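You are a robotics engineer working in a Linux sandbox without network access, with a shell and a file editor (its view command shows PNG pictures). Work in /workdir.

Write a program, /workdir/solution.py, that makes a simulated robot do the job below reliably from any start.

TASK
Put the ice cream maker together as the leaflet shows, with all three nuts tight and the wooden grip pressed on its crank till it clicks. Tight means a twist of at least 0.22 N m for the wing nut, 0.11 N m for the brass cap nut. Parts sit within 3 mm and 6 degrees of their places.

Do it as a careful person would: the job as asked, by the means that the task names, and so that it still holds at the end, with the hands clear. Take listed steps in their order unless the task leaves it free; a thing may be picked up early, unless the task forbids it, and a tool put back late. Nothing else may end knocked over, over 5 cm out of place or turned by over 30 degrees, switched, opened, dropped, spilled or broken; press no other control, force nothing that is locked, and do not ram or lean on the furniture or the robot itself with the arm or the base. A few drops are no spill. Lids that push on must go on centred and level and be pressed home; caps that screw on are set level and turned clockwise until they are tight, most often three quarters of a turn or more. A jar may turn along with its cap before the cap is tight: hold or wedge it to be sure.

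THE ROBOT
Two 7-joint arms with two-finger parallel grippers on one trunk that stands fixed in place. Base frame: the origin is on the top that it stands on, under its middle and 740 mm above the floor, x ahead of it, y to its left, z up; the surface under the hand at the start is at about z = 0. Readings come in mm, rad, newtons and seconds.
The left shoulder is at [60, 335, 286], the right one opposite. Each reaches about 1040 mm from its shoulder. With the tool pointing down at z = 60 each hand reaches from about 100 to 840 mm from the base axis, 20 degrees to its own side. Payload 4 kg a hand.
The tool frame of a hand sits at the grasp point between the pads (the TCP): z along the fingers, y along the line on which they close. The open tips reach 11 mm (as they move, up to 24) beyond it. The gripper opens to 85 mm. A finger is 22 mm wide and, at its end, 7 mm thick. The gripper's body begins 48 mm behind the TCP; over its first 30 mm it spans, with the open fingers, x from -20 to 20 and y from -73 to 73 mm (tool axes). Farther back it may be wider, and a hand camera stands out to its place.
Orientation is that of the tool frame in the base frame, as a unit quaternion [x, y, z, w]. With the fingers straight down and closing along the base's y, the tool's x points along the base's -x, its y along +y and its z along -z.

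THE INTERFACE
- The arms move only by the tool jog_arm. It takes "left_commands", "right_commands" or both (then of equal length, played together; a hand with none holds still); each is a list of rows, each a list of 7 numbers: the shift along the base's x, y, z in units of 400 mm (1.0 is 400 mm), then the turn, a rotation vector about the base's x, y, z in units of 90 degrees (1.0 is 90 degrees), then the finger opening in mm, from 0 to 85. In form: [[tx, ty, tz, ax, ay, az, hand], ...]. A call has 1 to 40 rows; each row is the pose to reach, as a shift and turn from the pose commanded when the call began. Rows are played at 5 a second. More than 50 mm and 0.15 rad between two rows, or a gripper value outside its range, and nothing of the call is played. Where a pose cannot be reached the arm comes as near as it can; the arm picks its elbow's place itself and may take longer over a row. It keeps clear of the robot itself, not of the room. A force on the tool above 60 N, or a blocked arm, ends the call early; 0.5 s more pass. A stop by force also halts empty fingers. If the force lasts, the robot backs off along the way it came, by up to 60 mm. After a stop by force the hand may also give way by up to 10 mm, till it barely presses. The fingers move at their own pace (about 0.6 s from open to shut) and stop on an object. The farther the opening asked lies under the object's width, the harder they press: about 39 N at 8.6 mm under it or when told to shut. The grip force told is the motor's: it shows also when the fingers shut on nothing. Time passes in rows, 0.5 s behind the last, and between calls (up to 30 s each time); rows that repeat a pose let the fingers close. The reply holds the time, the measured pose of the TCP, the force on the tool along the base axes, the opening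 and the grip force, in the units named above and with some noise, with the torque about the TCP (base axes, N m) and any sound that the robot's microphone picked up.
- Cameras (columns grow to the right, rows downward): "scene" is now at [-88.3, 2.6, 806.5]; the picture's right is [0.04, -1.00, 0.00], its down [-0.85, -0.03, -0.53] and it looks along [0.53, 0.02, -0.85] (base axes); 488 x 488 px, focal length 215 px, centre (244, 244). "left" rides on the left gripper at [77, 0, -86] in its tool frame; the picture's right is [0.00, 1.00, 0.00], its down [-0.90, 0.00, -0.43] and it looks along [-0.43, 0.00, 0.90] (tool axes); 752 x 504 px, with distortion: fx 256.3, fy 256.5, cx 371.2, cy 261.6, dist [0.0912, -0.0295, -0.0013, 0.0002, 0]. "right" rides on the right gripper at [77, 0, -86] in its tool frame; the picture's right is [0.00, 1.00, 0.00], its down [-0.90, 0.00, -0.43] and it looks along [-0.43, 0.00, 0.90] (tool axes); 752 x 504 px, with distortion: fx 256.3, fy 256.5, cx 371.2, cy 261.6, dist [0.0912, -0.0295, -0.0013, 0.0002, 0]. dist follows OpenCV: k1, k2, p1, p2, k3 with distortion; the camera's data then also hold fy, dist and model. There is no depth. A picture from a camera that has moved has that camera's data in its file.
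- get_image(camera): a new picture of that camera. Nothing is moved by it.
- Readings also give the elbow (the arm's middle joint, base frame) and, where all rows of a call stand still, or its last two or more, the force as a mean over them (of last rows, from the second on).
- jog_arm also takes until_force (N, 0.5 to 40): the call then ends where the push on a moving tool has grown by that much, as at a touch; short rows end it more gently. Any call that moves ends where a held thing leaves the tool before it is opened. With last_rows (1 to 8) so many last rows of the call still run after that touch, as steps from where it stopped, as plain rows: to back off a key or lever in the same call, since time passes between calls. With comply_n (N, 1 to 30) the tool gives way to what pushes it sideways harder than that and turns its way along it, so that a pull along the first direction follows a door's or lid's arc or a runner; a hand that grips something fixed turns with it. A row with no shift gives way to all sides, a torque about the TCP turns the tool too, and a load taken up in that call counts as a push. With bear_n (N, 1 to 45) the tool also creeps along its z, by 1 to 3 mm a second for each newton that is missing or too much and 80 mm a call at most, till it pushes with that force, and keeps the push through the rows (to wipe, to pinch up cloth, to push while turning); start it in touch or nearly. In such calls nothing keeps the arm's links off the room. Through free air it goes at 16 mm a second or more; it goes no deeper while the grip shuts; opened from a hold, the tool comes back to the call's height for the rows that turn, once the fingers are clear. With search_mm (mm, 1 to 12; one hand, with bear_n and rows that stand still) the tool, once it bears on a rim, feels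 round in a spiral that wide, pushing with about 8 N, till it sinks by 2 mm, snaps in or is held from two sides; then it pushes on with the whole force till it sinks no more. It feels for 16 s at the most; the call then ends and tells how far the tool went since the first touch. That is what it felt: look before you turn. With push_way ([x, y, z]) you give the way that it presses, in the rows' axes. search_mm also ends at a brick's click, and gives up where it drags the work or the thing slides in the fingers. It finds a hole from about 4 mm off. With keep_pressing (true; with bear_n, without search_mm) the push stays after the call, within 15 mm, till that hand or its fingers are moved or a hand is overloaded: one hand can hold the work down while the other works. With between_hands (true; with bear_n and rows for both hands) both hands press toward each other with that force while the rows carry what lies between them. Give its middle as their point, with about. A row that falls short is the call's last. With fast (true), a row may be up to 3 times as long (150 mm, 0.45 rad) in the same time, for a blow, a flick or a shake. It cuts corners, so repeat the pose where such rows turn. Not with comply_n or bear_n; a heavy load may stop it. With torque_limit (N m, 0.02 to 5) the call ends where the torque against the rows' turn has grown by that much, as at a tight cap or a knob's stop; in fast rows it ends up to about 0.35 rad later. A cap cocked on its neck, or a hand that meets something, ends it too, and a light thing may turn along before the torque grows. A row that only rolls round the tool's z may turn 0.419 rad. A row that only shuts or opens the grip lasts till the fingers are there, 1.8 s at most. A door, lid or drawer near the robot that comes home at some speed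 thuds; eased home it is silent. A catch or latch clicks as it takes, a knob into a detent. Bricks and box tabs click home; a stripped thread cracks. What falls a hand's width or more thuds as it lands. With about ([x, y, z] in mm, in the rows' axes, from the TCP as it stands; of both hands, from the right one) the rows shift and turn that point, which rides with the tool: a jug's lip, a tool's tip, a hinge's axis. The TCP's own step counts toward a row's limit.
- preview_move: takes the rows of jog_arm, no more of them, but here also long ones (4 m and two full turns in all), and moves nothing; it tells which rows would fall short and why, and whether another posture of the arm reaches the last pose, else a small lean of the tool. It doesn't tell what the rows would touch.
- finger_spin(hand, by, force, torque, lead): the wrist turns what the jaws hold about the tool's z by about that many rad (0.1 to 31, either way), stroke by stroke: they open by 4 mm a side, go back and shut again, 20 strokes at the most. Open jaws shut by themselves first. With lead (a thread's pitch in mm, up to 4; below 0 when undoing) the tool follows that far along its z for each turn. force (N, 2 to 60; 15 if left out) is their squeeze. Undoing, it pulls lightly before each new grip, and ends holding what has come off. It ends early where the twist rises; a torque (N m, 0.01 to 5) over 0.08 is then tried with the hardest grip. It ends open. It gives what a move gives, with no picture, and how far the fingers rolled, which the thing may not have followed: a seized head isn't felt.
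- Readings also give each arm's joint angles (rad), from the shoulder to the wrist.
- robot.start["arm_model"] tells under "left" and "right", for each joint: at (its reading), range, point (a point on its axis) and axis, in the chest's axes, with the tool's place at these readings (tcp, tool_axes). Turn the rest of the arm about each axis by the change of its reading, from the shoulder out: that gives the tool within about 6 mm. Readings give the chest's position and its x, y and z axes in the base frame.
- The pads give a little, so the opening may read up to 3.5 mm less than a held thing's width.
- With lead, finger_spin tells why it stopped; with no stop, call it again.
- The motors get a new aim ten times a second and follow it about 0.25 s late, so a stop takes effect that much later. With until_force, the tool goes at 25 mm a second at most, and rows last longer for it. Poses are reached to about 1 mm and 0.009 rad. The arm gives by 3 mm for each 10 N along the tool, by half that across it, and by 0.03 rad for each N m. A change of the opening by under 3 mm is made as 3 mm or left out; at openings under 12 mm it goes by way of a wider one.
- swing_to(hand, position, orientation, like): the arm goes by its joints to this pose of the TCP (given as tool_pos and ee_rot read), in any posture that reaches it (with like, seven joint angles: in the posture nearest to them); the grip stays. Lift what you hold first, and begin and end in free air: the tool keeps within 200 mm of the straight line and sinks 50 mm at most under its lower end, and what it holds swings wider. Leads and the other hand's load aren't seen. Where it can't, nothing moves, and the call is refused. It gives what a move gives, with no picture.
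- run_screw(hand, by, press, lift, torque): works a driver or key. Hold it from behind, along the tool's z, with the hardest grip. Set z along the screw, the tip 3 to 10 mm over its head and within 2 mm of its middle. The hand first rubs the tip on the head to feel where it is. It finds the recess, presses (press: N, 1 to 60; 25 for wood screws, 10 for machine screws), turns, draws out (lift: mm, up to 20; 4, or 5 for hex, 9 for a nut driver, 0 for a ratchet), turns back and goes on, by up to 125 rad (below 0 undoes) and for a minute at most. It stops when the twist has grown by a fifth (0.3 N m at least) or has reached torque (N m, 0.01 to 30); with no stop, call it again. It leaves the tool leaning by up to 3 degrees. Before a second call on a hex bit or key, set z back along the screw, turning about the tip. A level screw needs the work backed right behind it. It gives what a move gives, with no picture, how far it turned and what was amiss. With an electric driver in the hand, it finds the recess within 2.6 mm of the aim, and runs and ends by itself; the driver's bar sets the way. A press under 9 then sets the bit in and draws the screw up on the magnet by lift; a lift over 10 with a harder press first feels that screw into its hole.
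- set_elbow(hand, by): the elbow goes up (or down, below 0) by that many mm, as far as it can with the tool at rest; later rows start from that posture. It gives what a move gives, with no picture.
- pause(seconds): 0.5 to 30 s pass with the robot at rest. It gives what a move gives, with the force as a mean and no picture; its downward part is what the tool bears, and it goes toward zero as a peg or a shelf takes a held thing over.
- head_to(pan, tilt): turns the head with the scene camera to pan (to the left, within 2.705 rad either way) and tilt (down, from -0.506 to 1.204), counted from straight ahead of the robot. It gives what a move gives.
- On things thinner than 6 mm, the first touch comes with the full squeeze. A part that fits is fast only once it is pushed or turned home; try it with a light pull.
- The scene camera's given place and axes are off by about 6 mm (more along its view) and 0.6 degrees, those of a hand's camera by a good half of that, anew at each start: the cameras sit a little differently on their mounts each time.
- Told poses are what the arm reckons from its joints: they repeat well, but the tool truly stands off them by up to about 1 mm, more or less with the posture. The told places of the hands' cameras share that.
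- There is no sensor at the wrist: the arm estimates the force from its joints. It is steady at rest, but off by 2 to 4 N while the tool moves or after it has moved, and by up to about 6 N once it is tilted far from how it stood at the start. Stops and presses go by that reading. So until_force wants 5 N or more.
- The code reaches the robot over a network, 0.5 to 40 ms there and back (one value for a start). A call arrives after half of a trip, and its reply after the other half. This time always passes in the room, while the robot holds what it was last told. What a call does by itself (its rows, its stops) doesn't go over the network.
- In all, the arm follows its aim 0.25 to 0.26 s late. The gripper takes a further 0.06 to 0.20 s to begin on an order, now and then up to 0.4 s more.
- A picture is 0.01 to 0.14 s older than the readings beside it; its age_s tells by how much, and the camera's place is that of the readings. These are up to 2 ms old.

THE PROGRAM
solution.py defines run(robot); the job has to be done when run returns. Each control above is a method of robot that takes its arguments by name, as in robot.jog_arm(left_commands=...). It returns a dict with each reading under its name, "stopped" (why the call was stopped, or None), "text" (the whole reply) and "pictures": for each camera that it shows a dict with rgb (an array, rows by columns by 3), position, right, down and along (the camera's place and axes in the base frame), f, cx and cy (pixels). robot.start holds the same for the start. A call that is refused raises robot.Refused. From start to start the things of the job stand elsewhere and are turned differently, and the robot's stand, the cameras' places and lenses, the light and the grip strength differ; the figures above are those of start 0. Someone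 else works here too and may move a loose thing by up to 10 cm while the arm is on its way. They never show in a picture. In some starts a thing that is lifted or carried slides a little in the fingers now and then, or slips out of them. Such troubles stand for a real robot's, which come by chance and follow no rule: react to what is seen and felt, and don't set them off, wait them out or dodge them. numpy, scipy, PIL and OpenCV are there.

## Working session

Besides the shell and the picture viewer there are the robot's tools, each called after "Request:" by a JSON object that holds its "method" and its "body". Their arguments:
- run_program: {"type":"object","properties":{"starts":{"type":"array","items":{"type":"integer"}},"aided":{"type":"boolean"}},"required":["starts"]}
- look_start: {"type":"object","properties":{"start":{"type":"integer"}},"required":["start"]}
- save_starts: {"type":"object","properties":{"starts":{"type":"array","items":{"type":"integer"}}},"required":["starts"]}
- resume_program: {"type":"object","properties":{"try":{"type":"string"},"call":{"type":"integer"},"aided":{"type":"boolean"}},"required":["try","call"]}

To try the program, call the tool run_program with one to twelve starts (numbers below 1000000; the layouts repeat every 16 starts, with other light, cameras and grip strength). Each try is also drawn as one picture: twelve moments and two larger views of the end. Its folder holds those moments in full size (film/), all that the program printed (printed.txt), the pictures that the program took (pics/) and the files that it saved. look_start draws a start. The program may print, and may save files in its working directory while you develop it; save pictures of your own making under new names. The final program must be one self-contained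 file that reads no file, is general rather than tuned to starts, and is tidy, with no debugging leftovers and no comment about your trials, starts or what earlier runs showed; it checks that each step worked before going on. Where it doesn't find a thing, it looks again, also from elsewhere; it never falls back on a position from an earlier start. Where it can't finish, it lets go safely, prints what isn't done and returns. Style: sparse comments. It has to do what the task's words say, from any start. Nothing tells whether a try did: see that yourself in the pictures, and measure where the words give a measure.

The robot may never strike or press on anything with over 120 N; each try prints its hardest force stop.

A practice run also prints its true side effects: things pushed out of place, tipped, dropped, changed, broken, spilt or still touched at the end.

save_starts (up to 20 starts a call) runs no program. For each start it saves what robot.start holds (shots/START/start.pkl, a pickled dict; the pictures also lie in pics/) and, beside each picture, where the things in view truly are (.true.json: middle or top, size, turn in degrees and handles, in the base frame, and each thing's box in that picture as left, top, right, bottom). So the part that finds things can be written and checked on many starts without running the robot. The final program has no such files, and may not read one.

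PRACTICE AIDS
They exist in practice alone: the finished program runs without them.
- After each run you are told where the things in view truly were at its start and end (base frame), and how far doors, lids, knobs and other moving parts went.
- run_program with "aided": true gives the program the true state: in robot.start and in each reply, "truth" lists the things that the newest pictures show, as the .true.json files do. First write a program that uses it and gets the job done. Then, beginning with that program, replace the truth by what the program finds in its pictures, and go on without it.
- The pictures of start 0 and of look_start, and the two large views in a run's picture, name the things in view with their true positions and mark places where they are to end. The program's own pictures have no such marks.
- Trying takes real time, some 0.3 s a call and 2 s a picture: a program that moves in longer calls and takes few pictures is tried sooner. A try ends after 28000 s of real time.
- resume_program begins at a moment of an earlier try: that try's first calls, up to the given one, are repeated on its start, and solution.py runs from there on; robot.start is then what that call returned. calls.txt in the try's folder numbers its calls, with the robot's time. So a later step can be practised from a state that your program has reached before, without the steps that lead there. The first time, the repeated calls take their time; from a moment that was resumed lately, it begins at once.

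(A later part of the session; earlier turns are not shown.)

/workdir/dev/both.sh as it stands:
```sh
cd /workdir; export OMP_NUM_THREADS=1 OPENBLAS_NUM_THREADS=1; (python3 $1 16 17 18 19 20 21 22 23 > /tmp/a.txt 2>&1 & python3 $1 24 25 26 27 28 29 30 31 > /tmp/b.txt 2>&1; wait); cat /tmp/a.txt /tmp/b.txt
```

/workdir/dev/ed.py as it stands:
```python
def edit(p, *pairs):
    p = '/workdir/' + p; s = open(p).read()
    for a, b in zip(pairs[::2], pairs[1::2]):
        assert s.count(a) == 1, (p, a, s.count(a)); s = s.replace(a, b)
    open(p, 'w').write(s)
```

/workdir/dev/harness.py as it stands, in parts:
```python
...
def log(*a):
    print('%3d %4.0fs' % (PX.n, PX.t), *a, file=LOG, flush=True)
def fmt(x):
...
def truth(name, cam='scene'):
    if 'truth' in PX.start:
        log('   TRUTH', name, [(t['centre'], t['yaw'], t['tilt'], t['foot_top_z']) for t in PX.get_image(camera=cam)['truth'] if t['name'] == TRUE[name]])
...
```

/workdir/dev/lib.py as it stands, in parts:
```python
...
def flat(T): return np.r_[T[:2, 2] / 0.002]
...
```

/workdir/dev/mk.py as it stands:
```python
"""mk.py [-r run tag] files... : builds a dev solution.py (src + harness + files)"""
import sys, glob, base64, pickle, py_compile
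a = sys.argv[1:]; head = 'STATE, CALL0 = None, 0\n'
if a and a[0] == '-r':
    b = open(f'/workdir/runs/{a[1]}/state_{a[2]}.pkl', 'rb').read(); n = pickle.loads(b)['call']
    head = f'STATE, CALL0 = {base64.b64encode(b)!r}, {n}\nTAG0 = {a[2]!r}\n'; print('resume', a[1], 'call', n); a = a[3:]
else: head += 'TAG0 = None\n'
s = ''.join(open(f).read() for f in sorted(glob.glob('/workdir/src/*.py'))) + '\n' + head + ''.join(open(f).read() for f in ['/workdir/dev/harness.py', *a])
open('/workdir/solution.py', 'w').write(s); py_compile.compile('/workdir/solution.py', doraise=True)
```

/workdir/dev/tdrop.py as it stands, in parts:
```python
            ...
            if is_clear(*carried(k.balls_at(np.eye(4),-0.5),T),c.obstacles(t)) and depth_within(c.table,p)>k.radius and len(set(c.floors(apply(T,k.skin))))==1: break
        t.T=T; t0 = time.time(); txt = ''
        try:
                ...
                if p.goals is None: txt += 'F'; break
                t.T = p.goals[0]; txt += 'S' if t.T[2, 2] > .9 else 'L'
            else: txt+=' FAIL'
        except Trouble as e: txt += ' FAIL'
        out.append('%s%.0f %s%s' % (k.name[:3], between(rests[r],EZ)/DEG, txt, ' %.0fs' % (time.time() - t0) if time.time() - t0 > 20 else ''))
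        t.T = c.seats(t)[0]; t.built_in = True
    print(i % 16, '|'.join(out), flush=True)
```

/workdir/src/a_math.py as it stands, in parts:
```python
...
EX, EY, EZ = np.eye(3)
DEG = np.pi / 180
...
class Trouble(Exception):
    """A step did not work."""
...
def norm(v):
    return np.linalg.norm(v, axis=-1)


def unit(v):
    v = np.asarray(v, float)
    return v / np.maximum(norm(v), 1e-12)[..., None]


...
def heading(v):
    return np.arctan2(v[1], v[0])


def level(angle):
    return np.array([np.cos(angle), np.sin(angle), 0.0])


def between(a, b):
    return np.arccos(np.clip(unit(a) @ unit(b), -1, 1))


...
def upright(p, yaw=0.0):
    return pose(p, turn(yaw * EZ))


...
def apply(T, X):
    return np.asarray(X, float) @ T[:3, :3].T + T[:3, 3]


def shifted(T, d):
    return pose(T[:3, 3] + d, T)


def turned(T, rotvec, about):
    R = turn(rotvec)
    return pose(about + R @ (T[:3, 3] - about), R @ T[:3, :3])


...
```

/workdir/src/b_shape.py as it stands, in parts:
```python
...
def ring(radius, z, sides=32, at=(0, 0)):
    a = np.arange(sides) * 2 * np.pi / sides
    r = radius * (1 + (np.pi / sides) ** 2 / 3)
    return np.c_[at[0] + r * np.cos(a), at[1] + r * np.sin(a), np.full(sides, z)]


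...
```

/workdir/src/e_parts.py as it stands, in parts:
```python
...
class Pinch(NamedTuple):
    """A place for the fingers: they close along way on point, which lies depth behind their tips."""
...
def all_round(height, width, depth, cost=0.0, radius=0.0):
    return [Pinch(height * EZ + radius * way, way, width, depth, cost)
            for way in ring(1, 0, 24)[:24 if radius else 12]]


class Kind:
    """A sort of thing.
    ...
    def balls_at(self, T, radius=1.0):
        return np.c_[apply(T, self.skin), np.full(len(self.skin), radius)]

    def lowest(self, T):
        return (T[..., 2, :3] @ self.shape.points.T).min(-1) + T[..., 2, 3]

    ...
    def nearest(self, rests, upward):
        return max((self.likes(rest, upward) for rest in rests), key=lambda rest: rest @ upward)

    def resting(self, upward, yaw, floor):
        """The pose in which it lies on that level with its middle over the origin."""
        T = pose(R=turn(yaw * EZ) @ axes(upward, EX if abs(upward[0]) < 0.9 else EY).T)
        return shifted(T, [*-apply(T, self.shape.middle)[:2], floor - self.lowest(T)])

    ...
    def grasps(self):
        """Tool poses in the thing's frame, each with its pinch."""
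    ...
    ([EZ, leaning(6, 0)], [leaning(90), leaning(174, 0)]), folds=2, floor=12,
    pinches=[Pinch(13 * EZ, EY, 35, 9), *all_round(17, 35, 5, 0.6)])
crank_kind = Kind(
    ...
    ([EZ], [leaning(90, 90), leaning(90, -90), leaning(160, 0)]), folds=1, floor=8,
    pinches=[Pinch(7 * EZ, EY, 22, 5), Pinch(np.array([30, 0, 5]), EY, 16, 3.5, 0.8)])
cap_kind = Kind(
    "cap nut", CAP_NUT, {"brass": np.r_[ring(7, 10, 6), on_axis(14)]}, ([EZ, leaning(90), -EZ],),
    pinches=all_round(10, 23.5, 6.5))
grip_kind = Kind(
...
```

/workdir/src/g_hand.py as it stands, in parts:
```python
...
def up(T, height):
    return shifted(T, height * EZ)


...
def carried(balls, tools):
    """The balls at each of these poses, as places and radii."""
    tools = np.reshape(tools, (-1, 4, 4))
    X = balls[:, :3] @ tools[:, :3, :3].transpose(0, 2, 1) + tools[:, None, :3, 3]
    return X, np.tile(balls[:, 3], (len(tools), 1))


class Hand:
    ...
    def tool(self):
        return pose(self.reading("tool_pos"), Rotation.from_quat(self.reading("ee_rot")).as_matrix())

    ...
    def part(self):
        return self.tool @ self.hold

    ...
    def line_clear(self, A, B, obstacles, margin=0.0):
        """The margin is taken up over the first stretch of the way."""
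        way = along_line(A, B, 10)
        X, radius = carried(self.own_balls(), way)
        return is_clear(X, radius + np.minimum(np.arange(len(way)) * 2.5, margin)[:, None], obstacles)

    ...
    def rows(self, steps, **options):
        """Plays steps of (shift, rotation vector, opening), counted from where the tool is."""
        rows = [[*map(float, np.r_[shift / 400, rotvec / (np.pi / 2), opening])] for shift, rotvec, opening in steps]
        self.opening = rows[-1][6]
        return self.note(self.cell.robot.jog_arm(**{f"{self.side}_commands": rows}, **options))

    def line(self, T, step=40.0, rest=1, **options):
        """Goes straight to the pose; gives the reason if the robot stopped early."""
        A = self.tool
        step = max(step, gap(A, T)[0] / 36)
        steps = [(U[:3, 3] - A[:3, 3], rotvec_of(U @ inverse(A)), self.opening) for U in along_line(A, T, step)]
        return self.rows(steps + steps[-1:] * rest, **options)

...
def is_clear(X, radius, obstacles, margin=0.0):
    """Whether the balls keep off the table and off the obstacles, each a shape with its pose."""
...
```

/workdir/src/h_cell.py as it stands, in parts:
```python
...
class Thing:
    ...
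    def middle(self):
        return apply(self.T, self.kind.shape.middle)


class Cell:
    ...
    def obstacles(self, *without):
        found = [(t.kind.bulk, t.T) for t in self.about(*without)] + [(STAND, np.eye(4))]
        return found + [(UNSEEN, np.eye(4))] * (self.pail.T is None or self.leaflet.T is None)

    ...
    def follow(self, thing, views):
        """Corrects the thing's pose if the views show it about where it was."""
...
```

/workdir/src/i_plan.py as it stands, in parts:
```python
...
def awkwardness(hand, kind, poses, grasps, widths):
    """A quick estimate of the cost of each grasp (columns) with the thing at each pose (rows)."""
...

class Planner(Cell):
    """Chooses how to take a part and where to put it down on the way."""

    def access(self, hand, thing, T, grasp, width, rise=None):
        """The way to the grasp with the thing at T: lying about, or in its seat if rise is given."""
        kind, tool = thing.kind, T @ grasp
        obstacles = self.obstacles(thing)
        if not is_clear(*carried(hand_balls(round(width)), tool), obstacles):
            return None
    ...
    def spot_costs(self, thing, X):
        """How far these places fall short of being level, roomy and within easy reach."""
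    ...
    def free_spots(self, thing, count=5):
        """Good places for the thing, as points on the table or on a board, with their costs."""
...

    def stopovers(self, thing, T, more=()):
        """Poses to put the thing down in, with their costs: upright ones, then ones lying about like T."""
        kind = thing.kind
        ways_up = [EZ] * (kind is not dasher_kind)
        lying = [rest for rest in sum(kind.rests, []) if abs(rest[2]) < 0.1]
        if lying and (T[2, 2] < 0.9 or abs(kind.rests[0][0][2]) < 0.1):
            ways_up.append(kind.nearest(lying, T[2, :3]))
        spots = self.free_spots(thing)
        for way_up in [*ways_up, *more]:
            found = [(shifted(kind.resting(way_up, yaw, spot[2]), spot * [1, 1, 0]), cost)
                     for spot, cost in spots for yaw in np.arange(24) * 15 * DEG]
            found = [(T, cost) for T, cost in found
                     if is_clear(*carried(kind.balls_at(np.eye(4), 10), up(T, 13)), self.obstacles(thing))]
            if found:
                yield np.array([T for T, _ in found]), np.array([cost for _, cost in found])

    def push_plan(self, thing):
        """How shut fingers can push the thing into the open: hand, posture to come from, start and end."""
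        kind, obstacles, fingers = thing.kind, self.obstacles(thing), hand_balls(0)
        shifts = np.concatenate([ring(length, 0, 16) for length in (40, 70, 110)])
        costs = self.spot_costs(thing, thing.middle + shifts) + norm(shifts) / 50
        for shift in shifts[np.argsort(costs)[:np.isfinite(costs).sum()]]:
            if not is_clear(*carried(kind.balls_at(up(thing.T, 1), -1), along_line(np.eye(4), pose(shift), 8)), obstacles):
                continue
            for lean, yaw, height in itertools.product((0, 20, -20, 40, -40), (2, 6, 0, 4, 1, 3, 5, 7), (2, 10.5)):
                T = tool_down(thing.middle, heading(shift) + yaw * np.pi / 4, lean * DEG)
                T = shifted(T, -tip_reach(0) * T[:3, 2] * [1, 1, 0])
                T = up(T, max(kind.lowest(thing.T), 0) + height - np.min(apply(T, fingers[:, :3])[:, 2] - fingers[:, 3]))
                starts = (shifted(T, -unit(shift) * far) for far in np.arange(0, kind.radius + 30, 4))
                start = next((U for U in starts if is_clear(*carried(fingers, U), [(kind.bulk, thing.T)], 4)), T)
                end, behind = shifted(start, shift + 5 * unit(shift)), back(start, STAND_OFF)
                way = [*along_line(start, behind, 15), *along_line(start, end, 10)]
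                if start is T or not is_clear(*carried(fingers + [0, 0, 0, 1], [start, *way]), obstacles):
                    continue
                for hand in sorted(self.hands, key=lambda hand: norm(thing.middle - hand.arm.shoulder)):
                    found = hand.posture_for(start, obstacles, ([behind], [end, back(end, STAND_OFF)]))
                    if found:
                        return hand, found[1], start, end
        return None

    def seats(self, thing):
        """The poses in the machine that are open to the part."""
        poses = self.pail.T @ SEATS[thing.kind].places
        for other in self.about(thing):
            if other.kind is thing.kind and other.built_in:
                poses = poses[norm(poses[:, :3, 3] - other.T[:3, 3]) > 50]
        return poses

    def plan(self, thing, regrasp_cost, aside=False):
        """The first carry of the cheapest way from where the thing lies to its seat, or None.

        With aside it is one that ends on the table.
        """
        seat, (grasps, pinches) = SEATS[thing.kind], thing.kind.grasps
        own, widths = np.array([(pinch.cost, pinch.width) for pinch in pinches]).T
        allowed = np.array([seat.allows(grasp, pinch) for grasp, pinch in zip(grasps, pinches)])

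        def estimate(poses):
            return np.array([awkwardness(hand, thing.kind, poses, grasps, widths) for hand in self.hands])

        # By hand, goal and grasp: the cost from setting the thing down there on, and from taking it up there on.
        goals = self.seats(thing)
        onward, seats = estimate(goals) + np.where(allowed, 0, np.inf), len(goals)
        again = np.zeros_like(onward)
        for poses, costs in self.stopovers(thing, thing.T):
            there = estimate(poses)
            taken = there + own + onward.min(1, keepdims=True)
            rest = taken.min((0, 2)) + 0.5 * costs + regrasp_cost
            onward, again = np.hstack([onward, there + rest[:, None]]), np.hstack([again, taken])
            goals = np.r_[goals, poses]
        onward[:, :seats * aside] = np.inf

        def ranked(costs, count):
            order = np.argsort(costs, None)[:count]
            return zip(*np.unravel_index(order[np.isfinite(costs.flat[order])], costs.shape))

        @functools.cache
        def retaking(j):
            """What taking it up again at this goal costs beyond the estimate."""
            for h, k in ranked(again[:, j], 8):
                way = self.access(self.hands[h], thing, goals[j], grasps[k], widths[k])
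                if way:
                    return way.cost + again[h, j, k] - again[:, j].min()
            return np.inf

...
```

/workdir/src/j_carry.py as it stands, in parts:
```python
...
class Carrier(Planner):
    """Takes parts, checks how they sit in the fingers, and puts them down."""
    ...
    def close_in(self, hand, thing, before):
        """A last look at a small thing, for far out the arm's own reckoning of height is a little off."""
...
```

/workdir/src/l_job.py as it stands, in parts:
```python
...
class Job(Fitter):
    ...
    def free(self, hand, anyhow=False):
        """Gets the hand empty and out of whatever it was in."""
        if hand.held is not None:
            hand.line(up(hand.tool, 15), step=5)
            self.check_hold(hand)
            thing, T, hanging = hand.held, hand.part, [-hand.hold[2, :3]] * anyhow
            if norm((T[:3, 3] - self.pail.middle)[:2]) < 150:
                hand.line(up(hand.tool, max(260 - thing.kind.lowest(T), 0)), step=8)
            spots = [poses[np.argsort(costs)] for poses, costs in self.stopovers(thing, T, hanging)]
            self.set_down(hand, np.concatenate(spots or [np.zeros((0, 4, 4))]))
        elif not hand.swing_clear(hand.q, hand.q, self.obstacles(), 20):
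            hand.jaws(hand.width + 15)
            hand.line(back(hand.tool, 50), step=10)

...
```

```bash
cd /workdir && python3 - <<'E'
exec(open('dev/ed.py').read())
edit('src/i_plan.py', '''    def stopovers(self, thing, T, more=()):
        """Poses to put the thing down in, with their costs: upright ones, then ones lying about like T."""
        kind = thing.kind
        ways_up = [EZ] * (kind is not dasher_kind)
        lying = [rest for rest in sum(kind.rests, []) if abs(rest[2]) < 0.1]
        if lying and (T[2, 2] < 0.9 or abs(kind.rests[0][0][2]) < 0.1):
            ways_up.append(kind.nearest(lying, T[2, :3]))
        spots = self.free_spots(thing)
        for way_up in [*ways_up, *more]:
            found = [(shifted(kind.resting(way_up, yaw, spot[2]), spot * [1, 1, 0]), cost)
                     for spot, cost in spots for yaw in np.arange(24) * 15 * DEG]
            found = [(T, cost) for T, cost in found
                     if is_clear(*carried(kind.balls_at(np.eye(4), 10), up(T, 13)), self.obstacles(thing))]
            if found:
                yield np.array([T for T, _ in found]), np.array([cost for _, cost in found])
''', '''    def stopovers(self, thing, T, share=1.0, more=()):
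        """Poses to let go of the thing in, those it then comes to rest in, and their costs.

        Upright ones come first, then ones lying about like T. The hand turns it only that share of the way.
        """
        kind, now = thing.kind, T[2, :3]
        lying = [rest for rest in sum(kind.rests, []) if abs(rest[2]) < 0.1]
        side = kind.nearest(lying, now) if lying else now
        turns = [(side, EZ)] * (kind is not dasher_kind)
        if lying and (now[2] < 0.9 or abs(kind.rests[0][0][2]) < 0.1):
            turns.append((now, side))
        spots, balls = self.free_spots(thing), kind.balls_at(np.eye(4), 10)
        for start, end in turns + [(way, way) for way in more]:
            found = []
            for (spot, cost), yaw in itertools.product(spots, np.arange(24) * 15 * DEG):
                poses = [shifted(kind.resting(way, yaw, spot[2]), spot * [1, 1, 0])
                         for way in (unit(start + share * (end - start)), end)]
                if is_clear(*carried(balls, up(poses[1], 13)), self.obstacles(thing)):
                    found.append((*poses, cost))
            if found:
                yield [np.array(column) for column in zip(*found)]
''', '''        With aside it is one that ends on the table.
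        """
        seat,''', '''        With aside it is one that ends on the table. What cannot be turned right over is tipped and let fall.
        """
        if thing.kind.folds == 0 and abs(thing.T[2, 2]) < 0.98:
            thing.T = thing.T @ upright(0, heading(thing.T[2, :3]) - np.pi / 2)
        shares = (1, 0.67, 0.4) if thing.T[2, 2] < 0.5 else (1,)
        return next(filter(None, (self.cheapest(thing, regrasp_cost, aside, share) for share in shares)), None)

    def cheapest(self, thing, regrasp_cost, aside, share):
        seat,''', '''        goals = self.seats(thing)
        onward,''', '''        goals = rests = self.seats(thing)
        onward,''', '''        for poses, costs in self.stopovers(thing, thing.T):
            there = estimate(poses)
            taken = there + own + onward.min(1, keepdims=True)
            rest = taken.min((0, 2)) + 0.5 * costs + regrasp_cost
            onward, again = np.hstack([onward, there + rest[:, None]]), np.hstack([again, taken])
            goals = np.r_[goals, poses]
''', '''        for poses, ends, costs in self.stopovers(thing, thing.T, share):
            there = estimate(poses)
            taken = (there if share == 1 else estimate(ends)) + own + onward.min(1, keepdims=True)
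            rest = taken.min((0, 2)) + 0.5 * costs + regrasp_cost
            onward, again = np.hstack([onward, there + rest[:, None]]), np.hstack([again, taken])
            goals, rests = np.r_[goals, poses], np.r_[rests, ends]
''', "way = self.access(self.hands[h], thing, goals[j], grasps[k], widths[k])", "way = self.access(self.hands[h], thing, rests[j], grasps[k], widths[k])")
edit('src/l_job.py', "for poses, costs in self.stopovers(thing, T, hanging)]", "for poses, _, costs in self.stopovers(thing, T, more=hanging)]")
edit('src/e_parts.py', "*all_round(17, 35, 5, 0.6)])", "*all_round(17, 35, 5, 0.6), Pinch(22 * EZ, EX, 35, 8, 2.0)])",
 "Pinch(np.array([30, 0, 5]), EY, 16, 3.5, 0.8)])", "Pinch(np.array([30, 0, 5]), EY, 16, 3.5, 0.8),\n             Pinch(np.array([65, 0, 22]), EX, 8, 5, 2.0)])",
 "pinches=all_round(10, 23.5, 6.5))", "pinches=all_round(10, 23.5, 6.5) + all_round(9, 23.5, 2.5, 2.0)[::3])")
edit('dev/tdrop.py', "t.T = p.goals[0]; txt += 'S' if t.T[2, 2] > .9 else 'L'", """G = p.goals[0]; R = sum(k.rests, []); e = k.nearest([EZ] if G[2, 2] > .8 else [x for x in R if abs(x[2]) < .1] or R, G[2, :3]); a = between(e, G[2, :3])
                t.T = turned(G, unit(np.cross(G[:3, :3] @ e, EZ) + 1e-9) * a, apply(G, k.shape.middle)); t.T = up(t.T, k.lowest(G) - k.lowest(t.T)); txt += ('S' if t.T[2, 2] > .9 else 'L') + ('%.0f' % (a / DEG) if a > .05 else '')""")
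E
sh dev/both.sh dev/tdrop.py
```

```text
0 can90 F|das90 F|lid0 F|fra174  FAIL|win90 LSF|win0 SF|cra0 F|cap90 LSF|gri85 SF
1 can90 F|das90 LF|lid0 F|fra90 S26F|win0 F|win127 PPLSF|cra160 L56SF|cap90 SF|gri85 SF
2 can90 PPF|das90 LLF|lid0 F|fra174  FAIL|win0 F|win0 SF|cra160 L56LSF|cap180 LSF|gri85 SF
3 can90 P FAIL|das90  FAIL|lid0 F|fra90 S26F|win127 LSF|win127 LSF|cra160 L56SF|cap90 SF|gri99 LSF
4 can90 F|das90 F|lid0 F|fra0 F|win0 SF|win0 F|cra160 L56SF|cap90 SF|gri0 F
5 can90 PPPPPPPP FAIL|das90 F|lid0 F|fra90  FAIL|win0 F|win127 LSF|cra90 LSF|cap90 SF|gri72 SF
6 can90 PPPPPPPP FAIL|das90 F|lid0 SF|fra174  FAIL|win90 LSF|win0 SF|cra90 SF|cap180 LSF|gri85 SF
7 can90 PPPPPPPP FAIL|das90 F|lid0 F|fra90 S26F|win90 LSF|win127 LSF|cra90 SF|cap180 L56SF|gri85 SF
8 can90 F|das90 LF|lid0 F|fra0 F|win0 SF|win90 SF|cra90 LSF|cap90 SF|gri0 F
9 can90 PPPPPPPP FAIL|das90 LF|lid0 F|fra174  FAIL|win90 LSF|win127 LSF|cra90 SF|cap180 LSF|gri0 F
10 can90 PPF|das90 F|lid0 F|fra174  FAIL|win90 SF|win127 L22SF|cra0 F|cap90 SF|gri99 SF
11 can90  FAIL|das90 F|lid0 F|fra174  FAIL|win0 F|win127 LSF|cra90 SF|cap90 SF|gri85 SF
12 can90 PPPPPPPP FAIL|das90 F|lid0 F|fra174  FAIL|win0 F|win0 SF|cra0 SF|cap90 LSF|gri85 SF
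13 can90 PF|das90 F|lid0 F|fra0 F|win90 SF|win90 SF|cra0 F|cap180 LSF|gri85 SF
14 can90 F|das90 F|lid0 F|fra174  FAIL|win0 SF|win127 PPPPPPPP FAIL|cra160 L56SF|cap180 L26SF|gri99 SF
15 can90 PPPPF|das90 LF|lid0 F|fra0 F|win90 LSF|win127 PLSF|cra90 SF|cap90 LSF|gri72 SF
```

```bash
cd /workdir && sed -n '/def strain/,/^$/p' src/d_arm.py; cat > /tmp/t10.py <<'E'
src=open('/workdir/dev/tdrop.py').read()
src=src.replace("else: txt+=' FAIL'","else: raise Trouble('')").replace("except Trouble as e: txt += ' FAIL'","""except Trouble as e:
            G,P=k.grasps; w=np.array([p.width for p in P]); A=[awkwardness(h,k,t.T[None],G,w)[0] for h in c.hands]
            print('FAIL',k.name,txt,t.middle.round(),t.T[:3,2].round(2),[(round(a.min(),1),np.isfinite(a).sum()) for a in A],[c.access(h,t,t.T,G[j],w[j]) is not None for h,a in zip(c.hands,A) for j in np.argsort(a)[:4]], 'spots',len(c.free_spots(t)))""").replace("print(i % 16, '|'.join(out), flush=True)","").replace("t.T=T; t0","t.T=T\n        if k.name not in ('can','dasher','wing nut') or k.name=='wing nut' and i!=30: t.T = c.seats(t)[0]; t.built_in = True; continue\n        t0")
exec(src)
E
export OMP_NUM_THREADS=1; python3 /tmp/t10.py 19 21 22 23 & python3 /tmp/t10.py 25 27 28 30; wait
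```

```text
    def strain(self, places, pointing):
        """A quick estimate of the postures' cost for many places and directions of the tool."""
        wrist = places - self.hand * pointing - self.shoulder
        d = norm(wrist)[..., None]
        ahead = (d * d + self.upper ** 2 - self.fore ** 2) / (2 * d)
        n = wrist / d
        elbow = ahead * n + np.sqrt(np.maximum(self.upper ** 2 - ahead ** 2, 1)) * unit(EZ - n * n[..., 2:])
        bend = np.arccos(np.clip(np.sum(unit(wrist - elbow) * pointing, -1), -1, 1))
        d = d[..., 0]
        cost = ((d - 520) / 210) ** 4 + 12 * np.maximum(bend - 1.6, 0) ** 2 + 4 * np.maximum(0.35 - bend, 0)
        return np.where((d > 235) & (d < self.upper + self.fore - 6) & (bend < 2.45), cost, np.inf)

FAIL can P [ 72. 121.  58.] [ 0.43 -0.9   0.  ] [(np.float64(3.0), np.int64(16)), (np.float64(3.4), np.int64(13))] [False, False, False, False, False, False, False, False] spots 0
FAIL dasher  [328. -14.  33.] [ 0.48 -0.88  0.  ] [(np.float64(0.0), np.int64(111)), (np.float64(0.1), np.int64(107))] [False, False, False, False, False, False, False, False] spots 1
FAIL can PPPPPPPP [229. 205.  58.] [-0.82 -0.58  0.  ] [(np.float64(2.2), np.int64(16)), (np.float64(2.2), np.int64(16))] [False, False, False, False, False, False, False, False] spots 5
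FAIL can PPPPPPPP [202. 226.  58.] [ 0.59 -0.81  0.  ] [(np.float64(2.5), np.int64(16)), (np.float64(2.1), np.int64(16))] [False, False, False, False, False, False, False, False] spots 5
FAIL can PPPPPPPP [   4. -168.   50.] [ 0.63 -0.78  0.  ] [(np.float64(inf), np.int64(0)), (np.float64(3.7), np.int64(10))] [False, False, False, False, False, False, False, False] spots 4
FAIL can PPPPPPPP [-76. 127.  50.] [ 0.98 -0.22  0.  ] [(np.float64(2.2), np.int64(10)), (np.float64(2.1), np.int64(10))] [False, False, False, False, False, False, False, False] spots 5
FAIL can  [402.  -2.  50.] [-0.98  0.18  0.  ] [(np.float64(2.6), np.int64(10)), (np.float64(2.1), np.int64(10))] [False, False, False, False, False, False, False, False] spots 2
FAIL can PPPPPPPP [137. 139.  58.] [ 0.58 -0.82  0.  ] [(np.float64(3.1), np.int64(16)), (np.float64(2.2), np.int64(16))] [False, False, False, False, False, False, False, False] spots 2
FAIL wing nut PPPPPPPP [ 790. -286.    9.] [ 0.48 -0.63 -0.6 ] [(np.float64(inf), np.int64(0)), (np.float64(inf), np.int64(0))] [False, False, False, False, False, False, False, False] spots 5
```

```bash
cd /workdir && python3 - <<'E'
exec(open('dev/ed.py').read())
edit('src/i_plan.py', '''    def push_plan(self, thing):''', '''    def within_grasp(self, thing, T):
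        grasps, pinches = thing.kind.grasps
        widths = np.array([pinch.width for pinch in pinches])
        costs = np.array([awkwardness(hand, thing.kind, T[None], grasps, widths)[0] for hand in self.hands])
        return any(self.access(self.hands[h], thing, T, grasps[k], widths[k]) for h, k in ranked(costs, 8))

    def push_plan(self, thing):''',
'''        shifts = np.concatenate([ring(length, 0, 16) for length in (40, 70, 110)])
        costs = self.spot_costs(thing, thing.middle + shifts) + norm(shifts) / 50
        for shift in shifts[np.argsort(costs)[:np.isfinite(costs).sum()]]:
''', '''        shifts = np.concatenate([ring(length, 0, 16) for length in (40, 70, 110, 170)])
        costs = self.spot_costs(thing, thing.middle + shifts) + norm(shifts) / 50
        for k, in ranked(costs, 64):
            costs[k] += 8 * (not self.within_grasp(thing, shifted(thing.T, shifts[k])))
        for shift in (shifts[k] for k, in ranked(costs, 64)):
''', '''        def ranked(costs, count):
            order = np.argsort(costs, None)[:count]
            return zip(*np.unravel_index(order[np.isfinite(costs.flat[order])], costs.shape))

''', '', '''class Planner(Cell):''', '''def ranked(costs, count):
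    """The indices of the lowest finite costs."""
    order = np.argsort(costs, None)[:count]
    return zip(*np.unravel_index(order[np.isfinite(costs.flat[order])], costs.shape))


class Planner(Cell):''')
E
SEED=50 sh dev/both.sh dev/tdrop.py
```

```text
0 can90 PPPPPPPP FAIL|das90 F|lid0 F|fra174  FAIL|win127 LSF|win0 F|cra90 LSF|cap90 LSF|gri99 LSF
1 can90 PF|das90 F|lid0 F|fra174  FAIL|win127 LSF|win127 PLSF|cra90 LSF|cap180 L26SF|gri99 SF
2 can90 PPPPPPPP FAIL|das90 F|lid0 F|fra90  FAIL|win127 LSF|win0 SF|cra90 LSF|cap180 L26LSF|gri0 SF
3 can90 PPF|das90 F|lid0 F|fra0 F|win127  FAIL|win0 F|cra0 F|cap180 LSF|gri72 SF
4 can90 F|das90 LF|lid0 F|fra90 S26F|win127 LSF|win127 LSF|cra90 PSF|cap90 SF|gri85 PSF
5 can90 PPF|das90 F|lid0 F|fra90  FAIL|win127 LSF|win0 F|cra90 LSF|cap180 LSF|gri85 LSF
6 can90 F|das90 F|lid0 F|fra90  FAIL|win127 PLSF|win127 PL22LSF|cra90 LSF|cap180 LSF|gri72 LSF
7 can90 PPPPPPPP FAIL|das90 F|lid0 F|fra0 F|win127 LSF|win90 LSF|cra90 LSF|cap180 L56SF|gri99 LSF
8 can90 PPPPPPPP FAIL 21s|das90 LF|lid0 F|fra174  FAIL|win90 SF|win127 LSF|cra160 L56LSF|cap90 LSF|gri99 SF
9 can90 F|das90 F|lid0 F|fra0 F|win90 LSF|win90 SF|cra0 SF|cap90 LSF|gri85 LSF
10 can90 PPPF|das90 F|lid0 F|fra0 F|win0 SF|win127 LSF|cra0 F|cap90 SF|gri0 F
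11 can90  FAIL|das90 F|lid0 F|fra0 F|win127 LSF|win90 SF|cra90 LSF|cap180 L26SF|gri72 LSF
12 can90 F|das90 F|lid0 F|fra174  FAIL|win127 PLSF|win90 LSF|cra90 SF|cap180 LSF|gri85 SF
13 can90 PPPPPPPF|das90 F|lid0 F|fra90  FAIL|win90 SF|win127 LSF|cra160 L56SF|cap180 LSF|gri0 F
14 can90 PF|das90 F|lid0 F|fra0 F|win127 LSF|win90 SF|cra0 F|cap90 SF|gri85 SF
15 can90 PPF|das90 F|lid0 F|fra174  FAIL|win127 LSF|win90 SF|cra90 SF|cap180 LSF|gri72 SF
```

```bash
cd /workdir && cat > dev/drop.py <<'E'

_pick = Carrier.pick; _dropped = set(); _rng = None
def _dropping(c, thing, plan, views):
    global _rng
    ok = _pick(c, thing, plan, views); k = thing.kind.name; h = plan.hand
    if _rng is None: _rng = np.random.default_rng(int(abs(START['left_tool_pos'][0]) * 10)); _dropped.update(_rng.choice(['can', 'dasher', 'lid', 'frame', 'wing nut', 'grip'], 3, replace=False).tolist())
    if ok and k not in _dropped:
        _dropped.add(k); tilt = {'cap nut': 60, 'crank': 45, 'can': 5, 'frame': 15}.get(k, 20) * DEG
        for _ in range(20):
            a = _rng.uniform(0, 7) if k != 'crank' else heading(h.part[:3, 0]) + np.pi * _rng.integers(2)
            T = turned(up(h.tool, _rng.uniform(20, 110)), level(a) * tilt, h.tool[:3, 3] + 60 * EZ)
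            if h.arm.follow(h.q, T) is not None and h.line_clear(h.tool, T, c.obstacles(), 10): h.line(T); break
        log('DROP', k, fmt(h.part)); h.rows([(0 * EZ, 0 * EZ, min(h.width + 30, 85))] * 3); h.rows([(0 * EZ, 0 * EZ, 0)] * 3); truth(k, h.side)
    return ok
Carrier.pick = _dropping
E
python3 dev/mk.py dev/job.py dev/drop.py
```

```text
(no output)
```

Request:
{"method": "run_program", "body": {"starts": [138,129,131,133,134,136], "aided": true}}

```text
start 138: the program ran to its end; ended at 1355 s after 460 calls; force stops 0; side effects: none; picture: runs/059_start138/film.png
truly, at the start (base frame, mm): ice cream pail middle [311.0, -170.0, 104.0], turned 135.0 degrees; cream can middle [135.0, -48.0, 78.0], turned 133.0 degrees; dasher middle [330.0, 24.0, 32.0], turned 75.0 degrees; can lid middle [498.0, -294.0, 21.0], turned 135.0 degrees; cross frame middle [674.0, -339.0, 29.0], turned 44.0 degrees; crank arm middle [569.0, -234.0, 26.0], turned 135.0 degrees; wing nut middle [721.0, -374.0, 8.0], turned 110.0 degrees; wing nut middle [655.0, -130.0, 16.0], turned 25.0 degrees; brass cap nut middle [534.0, -43.0, 10.0], turned -162.0 degrees; crank grip middle [717.0, -167.0, 16.0], turned 45.0 degrees; ice cream maker leaflet middle [370.0, -550.0, 133.0], turned 139.0 degrees; ice cream parts board middle [590.0, -272.0, 9.0], turned 135.0 degrees
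truly, at the end (base frame, mm): ice cream pail middle [311.0, -170.0, 104.0], turned 135.0 degrees; cream can middle [135.0, -48.0, 78.0], turned 133.0 degrees; dasher middle [330.0, 24.0, 32.0], turned 75.0 degrees; can lid middle [498.0, -294.0, 21.0], turned 135.0 degrees; cross frame middle [674.0, -339.0, 29.0], turned 44.0 degrees; crank arm middle [569.0, -234.0, 26.0], turned 135.0 degrees; wing nut middle [655.0, -130.0, 16.0], turned 25.0 degrees; brass cap nut middle [534.0, -43.0, 10.0], turned -162.0 degrees; crank grip middle [717.0, -167.0, 16.0], turned 45.0 degrees; ice cream maker leaflet middle [370.0, -550.0, 133.0], turned 139.0 degrees
Trouble in finding the parts: the grip is not to be found
Trouble in finding the parts: the grip is not to be found
Trouble in finding the parts: the grip is not to be found
Trouble in finding the parts: the grip is not to be found
Trouble in finding the parts: the grip is not to be found
Trouble in finding the parts: the grip is not to be found
Not done: finding the parts, putting the can in, putting the dasher in, pressing the lid on, putting the frame on, tightening wing nut 1, tightening wing nut 2, putting the crank on, tightening the cap nut, pressing the grip on, turning the crank to the label

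start 129: the program ran to its end; ended at 2749 s after 1123 calls; force stops 0; side effects: none; picture: runs/059_start129/film.png
truly, at the start (base frame, mm): ice cream pail middle [346.0, -134.0, 104.0], turned 135.0 degrees; cream can middle [173.0, 32.0, 81.0], turned 9.0 degrees; dasher middle [325.0, -3.0, 32.0], turned -79.0 degrees; can lid middle [518.0, -282.0, 21.0], turned 36.0 degrees; cross frame middle [687.0, -298.0, 29.0], turned -135.0 degrees; crank arm middle [626.0, -250.0, 26.0], turned 131.0 degrees; wing nut middle [787.0, -281.0, 8.0], turned -107.0 degrees; brass cap nut middle [626.0, -94.0, 18.0], turned -150.0 degrees; crank grip middle [677.0, -52.0, 16.0], turned 21.0 degrees; ice cream maker leaflet middle [399.0, -529.0, 133.0], turned 136.0 degrees; ice cream parts board middle [626.0, -237.0, 9.0], turned 135.0 degrees; ice cream parts board middle [244.0, 145.0, 9.0], turned 135.0 degrees
truly, at the end (base frame, mm): ice cream pail middle [347.0, -133.0, 104.0], turned 131.0 degrees; cream can middle [346.0, -134.0, 89.0], turned -38.0 degrees; can lid middle [347.0, -133.0, 166.0], turned 11.0 degrees; cross frame middle [348.0, -132.0, 192.0], turned -49.0 degrees; crank arm middle [373.0, -111.0, 221.0], turned 39.0 degrees; wing nut middle [275.0, -51.0, 205.0], turned -131.0 degrees; wing nut middle [420.0, -216.0, 205.0], turned -54.0 degrees; brass cap nut middle [348.0, -131.0, 226.0], turned 89.0 degrees; crank grip middle [400.0, -89.0, 236.0], turned 128.0 degrees; ice cream maker leaflet middle [399.0, -529.0, 133.0], turned 136.0 degrees
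truly, parts that move: toaster browning dial turns from 0 (shut) to 250 (open) degrees: 100 at the start, 100 to 100 on the way, 100 at the end; toaster cancel button slides from 0 (shut) to 2 (open) mm: -0 at the start, -0 to -0 on the way, -0 at the end; toaster lever slides from 0 (shut) to 76 (open) mm: -0 at the start, -0 to -0 on the way, -0 at the end
Trouble in putting the can in: the can slipped out of the fingers
Trouble in putting the dasher in: the dasher slipped out of the fingers
Trouble in tightening wing nut 1: the wing nut slipped out of the fingers
Trouble in tightening wing nut 2: the right hand could not turn on (it turns too hard, or the strokes slip, at about 0.38 N m)
Trouble in putting the crank on: the crank slipped out of the fingers
Trouble in tightening the cap nut: the cap nut slipped out of the fingers
The ice cream maker is put together.

start 131: the program ran to its end; ended at 2467 s after 899 calls; force stops 0; side effects: ic wing0 on the floor; picture: runs/059_start131/film.png
truly, at the start (base frame, mm): ice cream pail middle [276.0, -134.0, 104.0], turned 135.0 degrees; cream can middle [142.0, 73.0, 81.0], turned -91.0 degrees; dasher middle [280.0, 122.0, 40.0], turned -99.0 degrees; can lid middle [472.0, -272.0, 21.0], turned 162.0 degrees; cross frame middle [631.0, -328.0, 23.0], turned 63.0 degrees; crank arm middle [534.0, -199.0, 26.0], turned 135.0 degrees; wing nut middle [635.0, -95.0, 9.0], turned -50.0 degrees; wing nut middle [542.0, -58.0, 9.0], turned -152.0 degrees; brass cap nut middle [466.0, 7.0, 10.0], turned 160.0 degrees; crank grip middle [456.0, -106.0, 12.0], turned -162.0 degrees; ice cream parts board middle [555.0, -237.0, 9.0], turned 135.0 degrees; ice cream maker leaflet middle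 [345.0, -507.0, 133.0], turned 137.0 degrees
truly, at the end (base frame, mm): ice cream pail middle [276.0, -134.0, 104.0], turned 135.0 degrees; cream can middle [276.0, -135.0, 89.0], turned -84.0 degrees; dasher middle [275.0, -135.0, 123.0], turned -45.0 degrees; can lid middle [276.0, -135.0, 166.0], turned 90.0 degrees; cross frame middle [275.0, -134.0, 192.0], turned -45.0 degrees; crank arm middle [534.0, -199.0, 26.0], turned 135.0 degrees; wing nut middle [542.0, -58.0, 9.0], turned -152.0 degrees; brass cap nut middle [466.0, 7.0, 10.0], turned 160.0 degrees; crank grip middle [456.0, -106.0, 12.0], turned -162.0 degrees; ice cream maker leaflet middle [345.0, -507.0, 133.0], turned 137.0 degrees
truly, parts that move: toaster browning dial turns from 0 (shut) to 250 (open) degrees: 100 at the start, 100 to 100 on the way, 100 at the end; toaster cancel button slides from 0 (shut) to 2 (open) mm: -0 at the start, -0 to -0 on the way, -0 at the end; toaster lever slides from 0 (shut) to 76 (open) mm: -0 at the start, -0 to -0 on the way, -0 at the end
Trouble in pressing the lid on: the lid slipped out of the fingers
Trouble in tightening wing nut 1: the wing nut slipped out of the fingers
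Trouble in tightening wing nut 1: the wing nut is not to be found
Trouble in tightening wing nut 1: the wing nut is not to be found
Trouble in tightening wing nut 1: the wing nut is not to be found
Trouble in tightening wing nut 1: the wing nut is not to be found
Trouble in tightening wing nut 1: the wing nut is not to be found
Not done: tightening wing nut 1, tightening wing nut 2, putting the crank on, tightening the cap nut, pressing the grip on, turning the crank to the label

start 133: the program ran to its end; ended at 4599 s after 1685 calls; force stops 0; side effects: ic grip on the floor; picture: runs/059_start133/film.png
truly, at the start (base frame, mm): ice cream pail middle [393.0, -19.0, 104.0], turned 132.0 degrees; cream can middle [266.0, 172.0, 81.0], turned -97.0 degrees; dasher middle [129.0, 398.0, 32.0], turned -127.0 degrees; can lid middle [569.0, -152.0, 21.0], turned 135.0 degrees; cross frame middle [775.0, -180.0, 27.0], turned -116.0 degrees; crank arm middle [640.0, -93.0, 26.0], turned 135.0 degrees; wing nut middle [480.0, 208.0, 8.0], turned -100.0 degrees; wing nut middle [606.0, 109.0, 8.0], turned 94.0 degrees; brass cap nut middle [504.0, 163.0, 10.0], turned 131.0 degrees; crank grip middle [796.0, -16.0, 12.0], turned -65.0 degrees; ice cream parts board middle [291.0, 259.0, 9.0], turned 136.0 degrees; ice cream maker leaflet middle [437.0, -397.0, 133.0], turned 129.0 degrees
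truly, at the end (base frame, mm): ice cream pail middle [394.0, -18.0, 104.0], turned 129.0 degrees; cream can middle [393.0, -19.0, 89.0], turned -5.0 degrees; can lid middle [394.0, -19.0, 166.0], turned 129.0 degrees; cross frame middle [394.0, -19.0, 192.0], turned -51.0 degrees; crank arm middle [421.0, 1.0, 221.0], turned 35.0 degrees; wing nut middle [462.0, -104.0, 205.0], turned 74.0 degrees; wing nut middle [325.0, 68.0, 205.0], turned -28.0 degrees; brass cap nut middle [395.0, -18.0, 226.0], turned 26.0 degrees; ice cream maker leaflet middle [437.0, -397.0, 133.0], turned 129.0 degrees
truly, parts that move: toaster browning dial turns from 0 (shut) to 250 (open) degrees: 100 at the start, 100 to 100 on the way, 100 at the end; toaster cancel button slides from 0 (shut) to 2 (open) mm: -0 at the start, -0 to -0 on the way, -0 at the end
Trouble in putting the can in: the can slipped out of the fingers
Trouble in putting the dasher in: the dasher slipped out of the fingers
Trouble in putting the crank on: the crank slipped out of the fingers
Trouble in tightening the cap nut: the cap nut slipped out of the fingers
Trouble in pressing the grip on: the grip slipped out of the fingers
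Trouble in pressing the grip on: the grip is not to be made out
Trouble in pressing the grip on: no way to take hold of the grip
Trouble in pressing the grip on: no way to take hold of the grip
Trouble in pressing the grip on: the grip is not to be made out
Trouble in pressing the grip on: the grip is not to be made out
Not done: pressing the grip on, turning the crank to the label

start 134: the program ran to its end; ended at 3889 s after 1638 calls; force stops 0; side effects: none; picture: runs/059_start134/film.png
truly, at the start (base frame, mm): ice cream pail middle [382.0, -28.0, 104.0], turned 135.0 degrees; cream can middle [233.0, 154.0, 81.0], turned -92.0 degrees; dasher middle [424.0, 121.0, 32.0], turned 120.0 degrees; can lid middle [569.0, -152.0, 21.0], turned 135.0 degrees; cross frame middle [722.0, -192.0, 29.0], turned -135.0 degrees; crank arm middle [640.0, -93.0, 26.0], turned 135.0 degrees; wing nut middle [814.0, -173.0, 8.0], turned 46.0 degrees; wing nut middle [679.0, 74.0, 8.0], turned -155.0 degrees; brass cap nut middle [748.0, -317.0, 10.0], turned 19.0 degrees; crank grip middle [616.0, 95.0, 12.0], turned 26.0 degrees; ice cream maker leaflet middle [453.0, -393.0, 133.0], turned 134.0 degrees; ice cream parts board middle [292.0, 257.0, 9.0], turned 133.0 degrees; ice cream parts board middle [661.0, -131.0, 9.0], turned 135.0 degrees
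truly, at the end (base frame, mm): ice cream pail middle [380.0, -32.0, 104.0], turned 131.0 degrees; cream can middle [379.0, -33.0, 89.0], turned 50.0 degrees; can lid middle [380.0, -32.0, 166.0], turned -154.0 degrees; cross frame middle [381.0, -32.0, 192.0], turned 131.0 degrees; crank arm middle [407.0, -12.0, 221.0], turned 38.0 degrees; wing nut middle [308.0, 52.0, 205.0], turned -91.0 degrees; wing nut middle [452.0, -115.0, 205.0], turned 97.0 degrees; brass cap nut middle [382.0, -32.0, 226.0], turned -97.0 degrees; crank grip middle [434.0, 9.0, 236.0], turned 164.0 degrees; ice cream maker leaflet middle [453.0, -393.0, 133.0], turned 134.0 degrees
truly, parts that move: toaster browning dial turns from 0 (shut) to 250 (open) degrees: 100 at the start, 100 to 100 on the way, 100 at the end; toaster cancel button slides from 0 (shut) to 2 (open) mm: -0 at the start, -0 to -0 on the way, -0 at the end; toaster lever slides from 0 (shut) to 76 (open) mm: -0 at the start, -0 to -0 on the way, -0 at the end
Trouble in putting the can in: the can slipped out of the fingers
Trouble in putting the frame on: the frame slipped out of the fingers
Trouble in putting the crank on: the crank slipped out of the fingers
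Trouble in tightening the cap nut: the cap nut slipped out of the fingers
Trouble in tightening the cap nut: the cap nut does not go in
Trouble in tightening the cap nut: the right arm did not get there (stopped (right hand): the held thing left the tool; the commanded pose is now the measured one)
Trouble in freeing the right hand: the cap nut slipped out of the fingers
Trouble in pressing the grip on: the grip slipped out of the fingers
The ice cream maker is put together.

start 136: the program ran to its end; ended at 1987 s after 748 calls; force stops 0; side effects: ic wing1 on the floor; picture: runs/059_start136/film.png
truly, at the start (base frame, mm): ice cream pail middle [382.0, -28.0, 104.0], turned 135.0 degrees; cream can middle [187.0, 102.0, 79.0], turned 83.0 degrees; dasher middle [481.0, 123.0, 31.0], turned 82.0 degrees; can lid middle [540.0, -182.0, 21.0], turned -113.0 degrees; cross frame middle [761.0, -163.0, 29.0], turned -120.0 degrees; crank arm middle [640.0, -93.0, 26.0], turned 135.0 degrees; wing nut middle [425.0, 129.0, 8.0], turned 155.0 degrees; wing nut middle [636.0, 117.0, 8.0], turned -45.0 degrees; brass cap nut middle [531.0, 149.0, 10.0], turned 3.0 degrees; crank grip middle [568.0, -16.0, 12.0], turned 151.0 degrees; ice cream parts board middle [275.0, 245.0, 9.0], turned 134.0 degrees; ice cream maker leaflet middle [438.0, -416.0, 133.0], turned 144.0 degrees; ice cream parts board middle [661.0, -131.0, 9.0], turned 135.0 degrees
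truly, at the end (base frame, mm): ice cream pail middle [382.0, -28.0, 104.0], turned 135.0 degrees; cream can middle [381.0, -28.0, 89.0], turned -62.0 degrees; can lid middle [380.0, -29.0, 166.0], turned 30.0 degrees; cross frame middle [381.0, -28.0, 192.0], turned -45.0 degrees; crank arm middle [640.0, -93.0, 26.0], turned 135.0 degrees; wing nut middle [425.0, 129.0, 8.0], turned 155.0 degrees; brass cap nut middle [531.0, 149.0, 10.0], turned 3.0 degrees; crank grip middle [568.0, -16.0, 12.0], turned 151.0 degrees; ice cream maker leaflet middle [438.0, -416.0, 133.0], turned 144.0 degrees
truly, parts that move: toaster browning dial turns from 0 (shut) to 250 (open) degrees: 100 at the start, 100 to 100 on the way, 100 at the end; toaster cancel button slides from 0 (shut) to 2 (open) mm: -0 at the start, -0 to -0 on the way, -0 at the end; toaster lever slides from 0 (shut) to 76 (open) mm: -0 at the start, -0 to -0 on the way, -0 at the end
Trouble in pressing the lid on: the lid slipped out of the fingers
Trouble in tightening wing nut 1: the wing nut slipped out of the fingers
Trouble in tightening wing nut 1: the wing nut is not to be found
Trouble in tightening wing nut 1: the wing nut is not to be found
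Trouble in tightening wing nut 1: the wing nut is not to be found
Trouble in tightening wing nut 1: the wing nut is not to be found
Trouble in tightening wing nut 1: the wing nut is not to be found
Not done: tightening wing nut 1, tightening wing nut 2, putting the crank on, tightening the cap nut, pressing the grip on, turning the crank to the label
```

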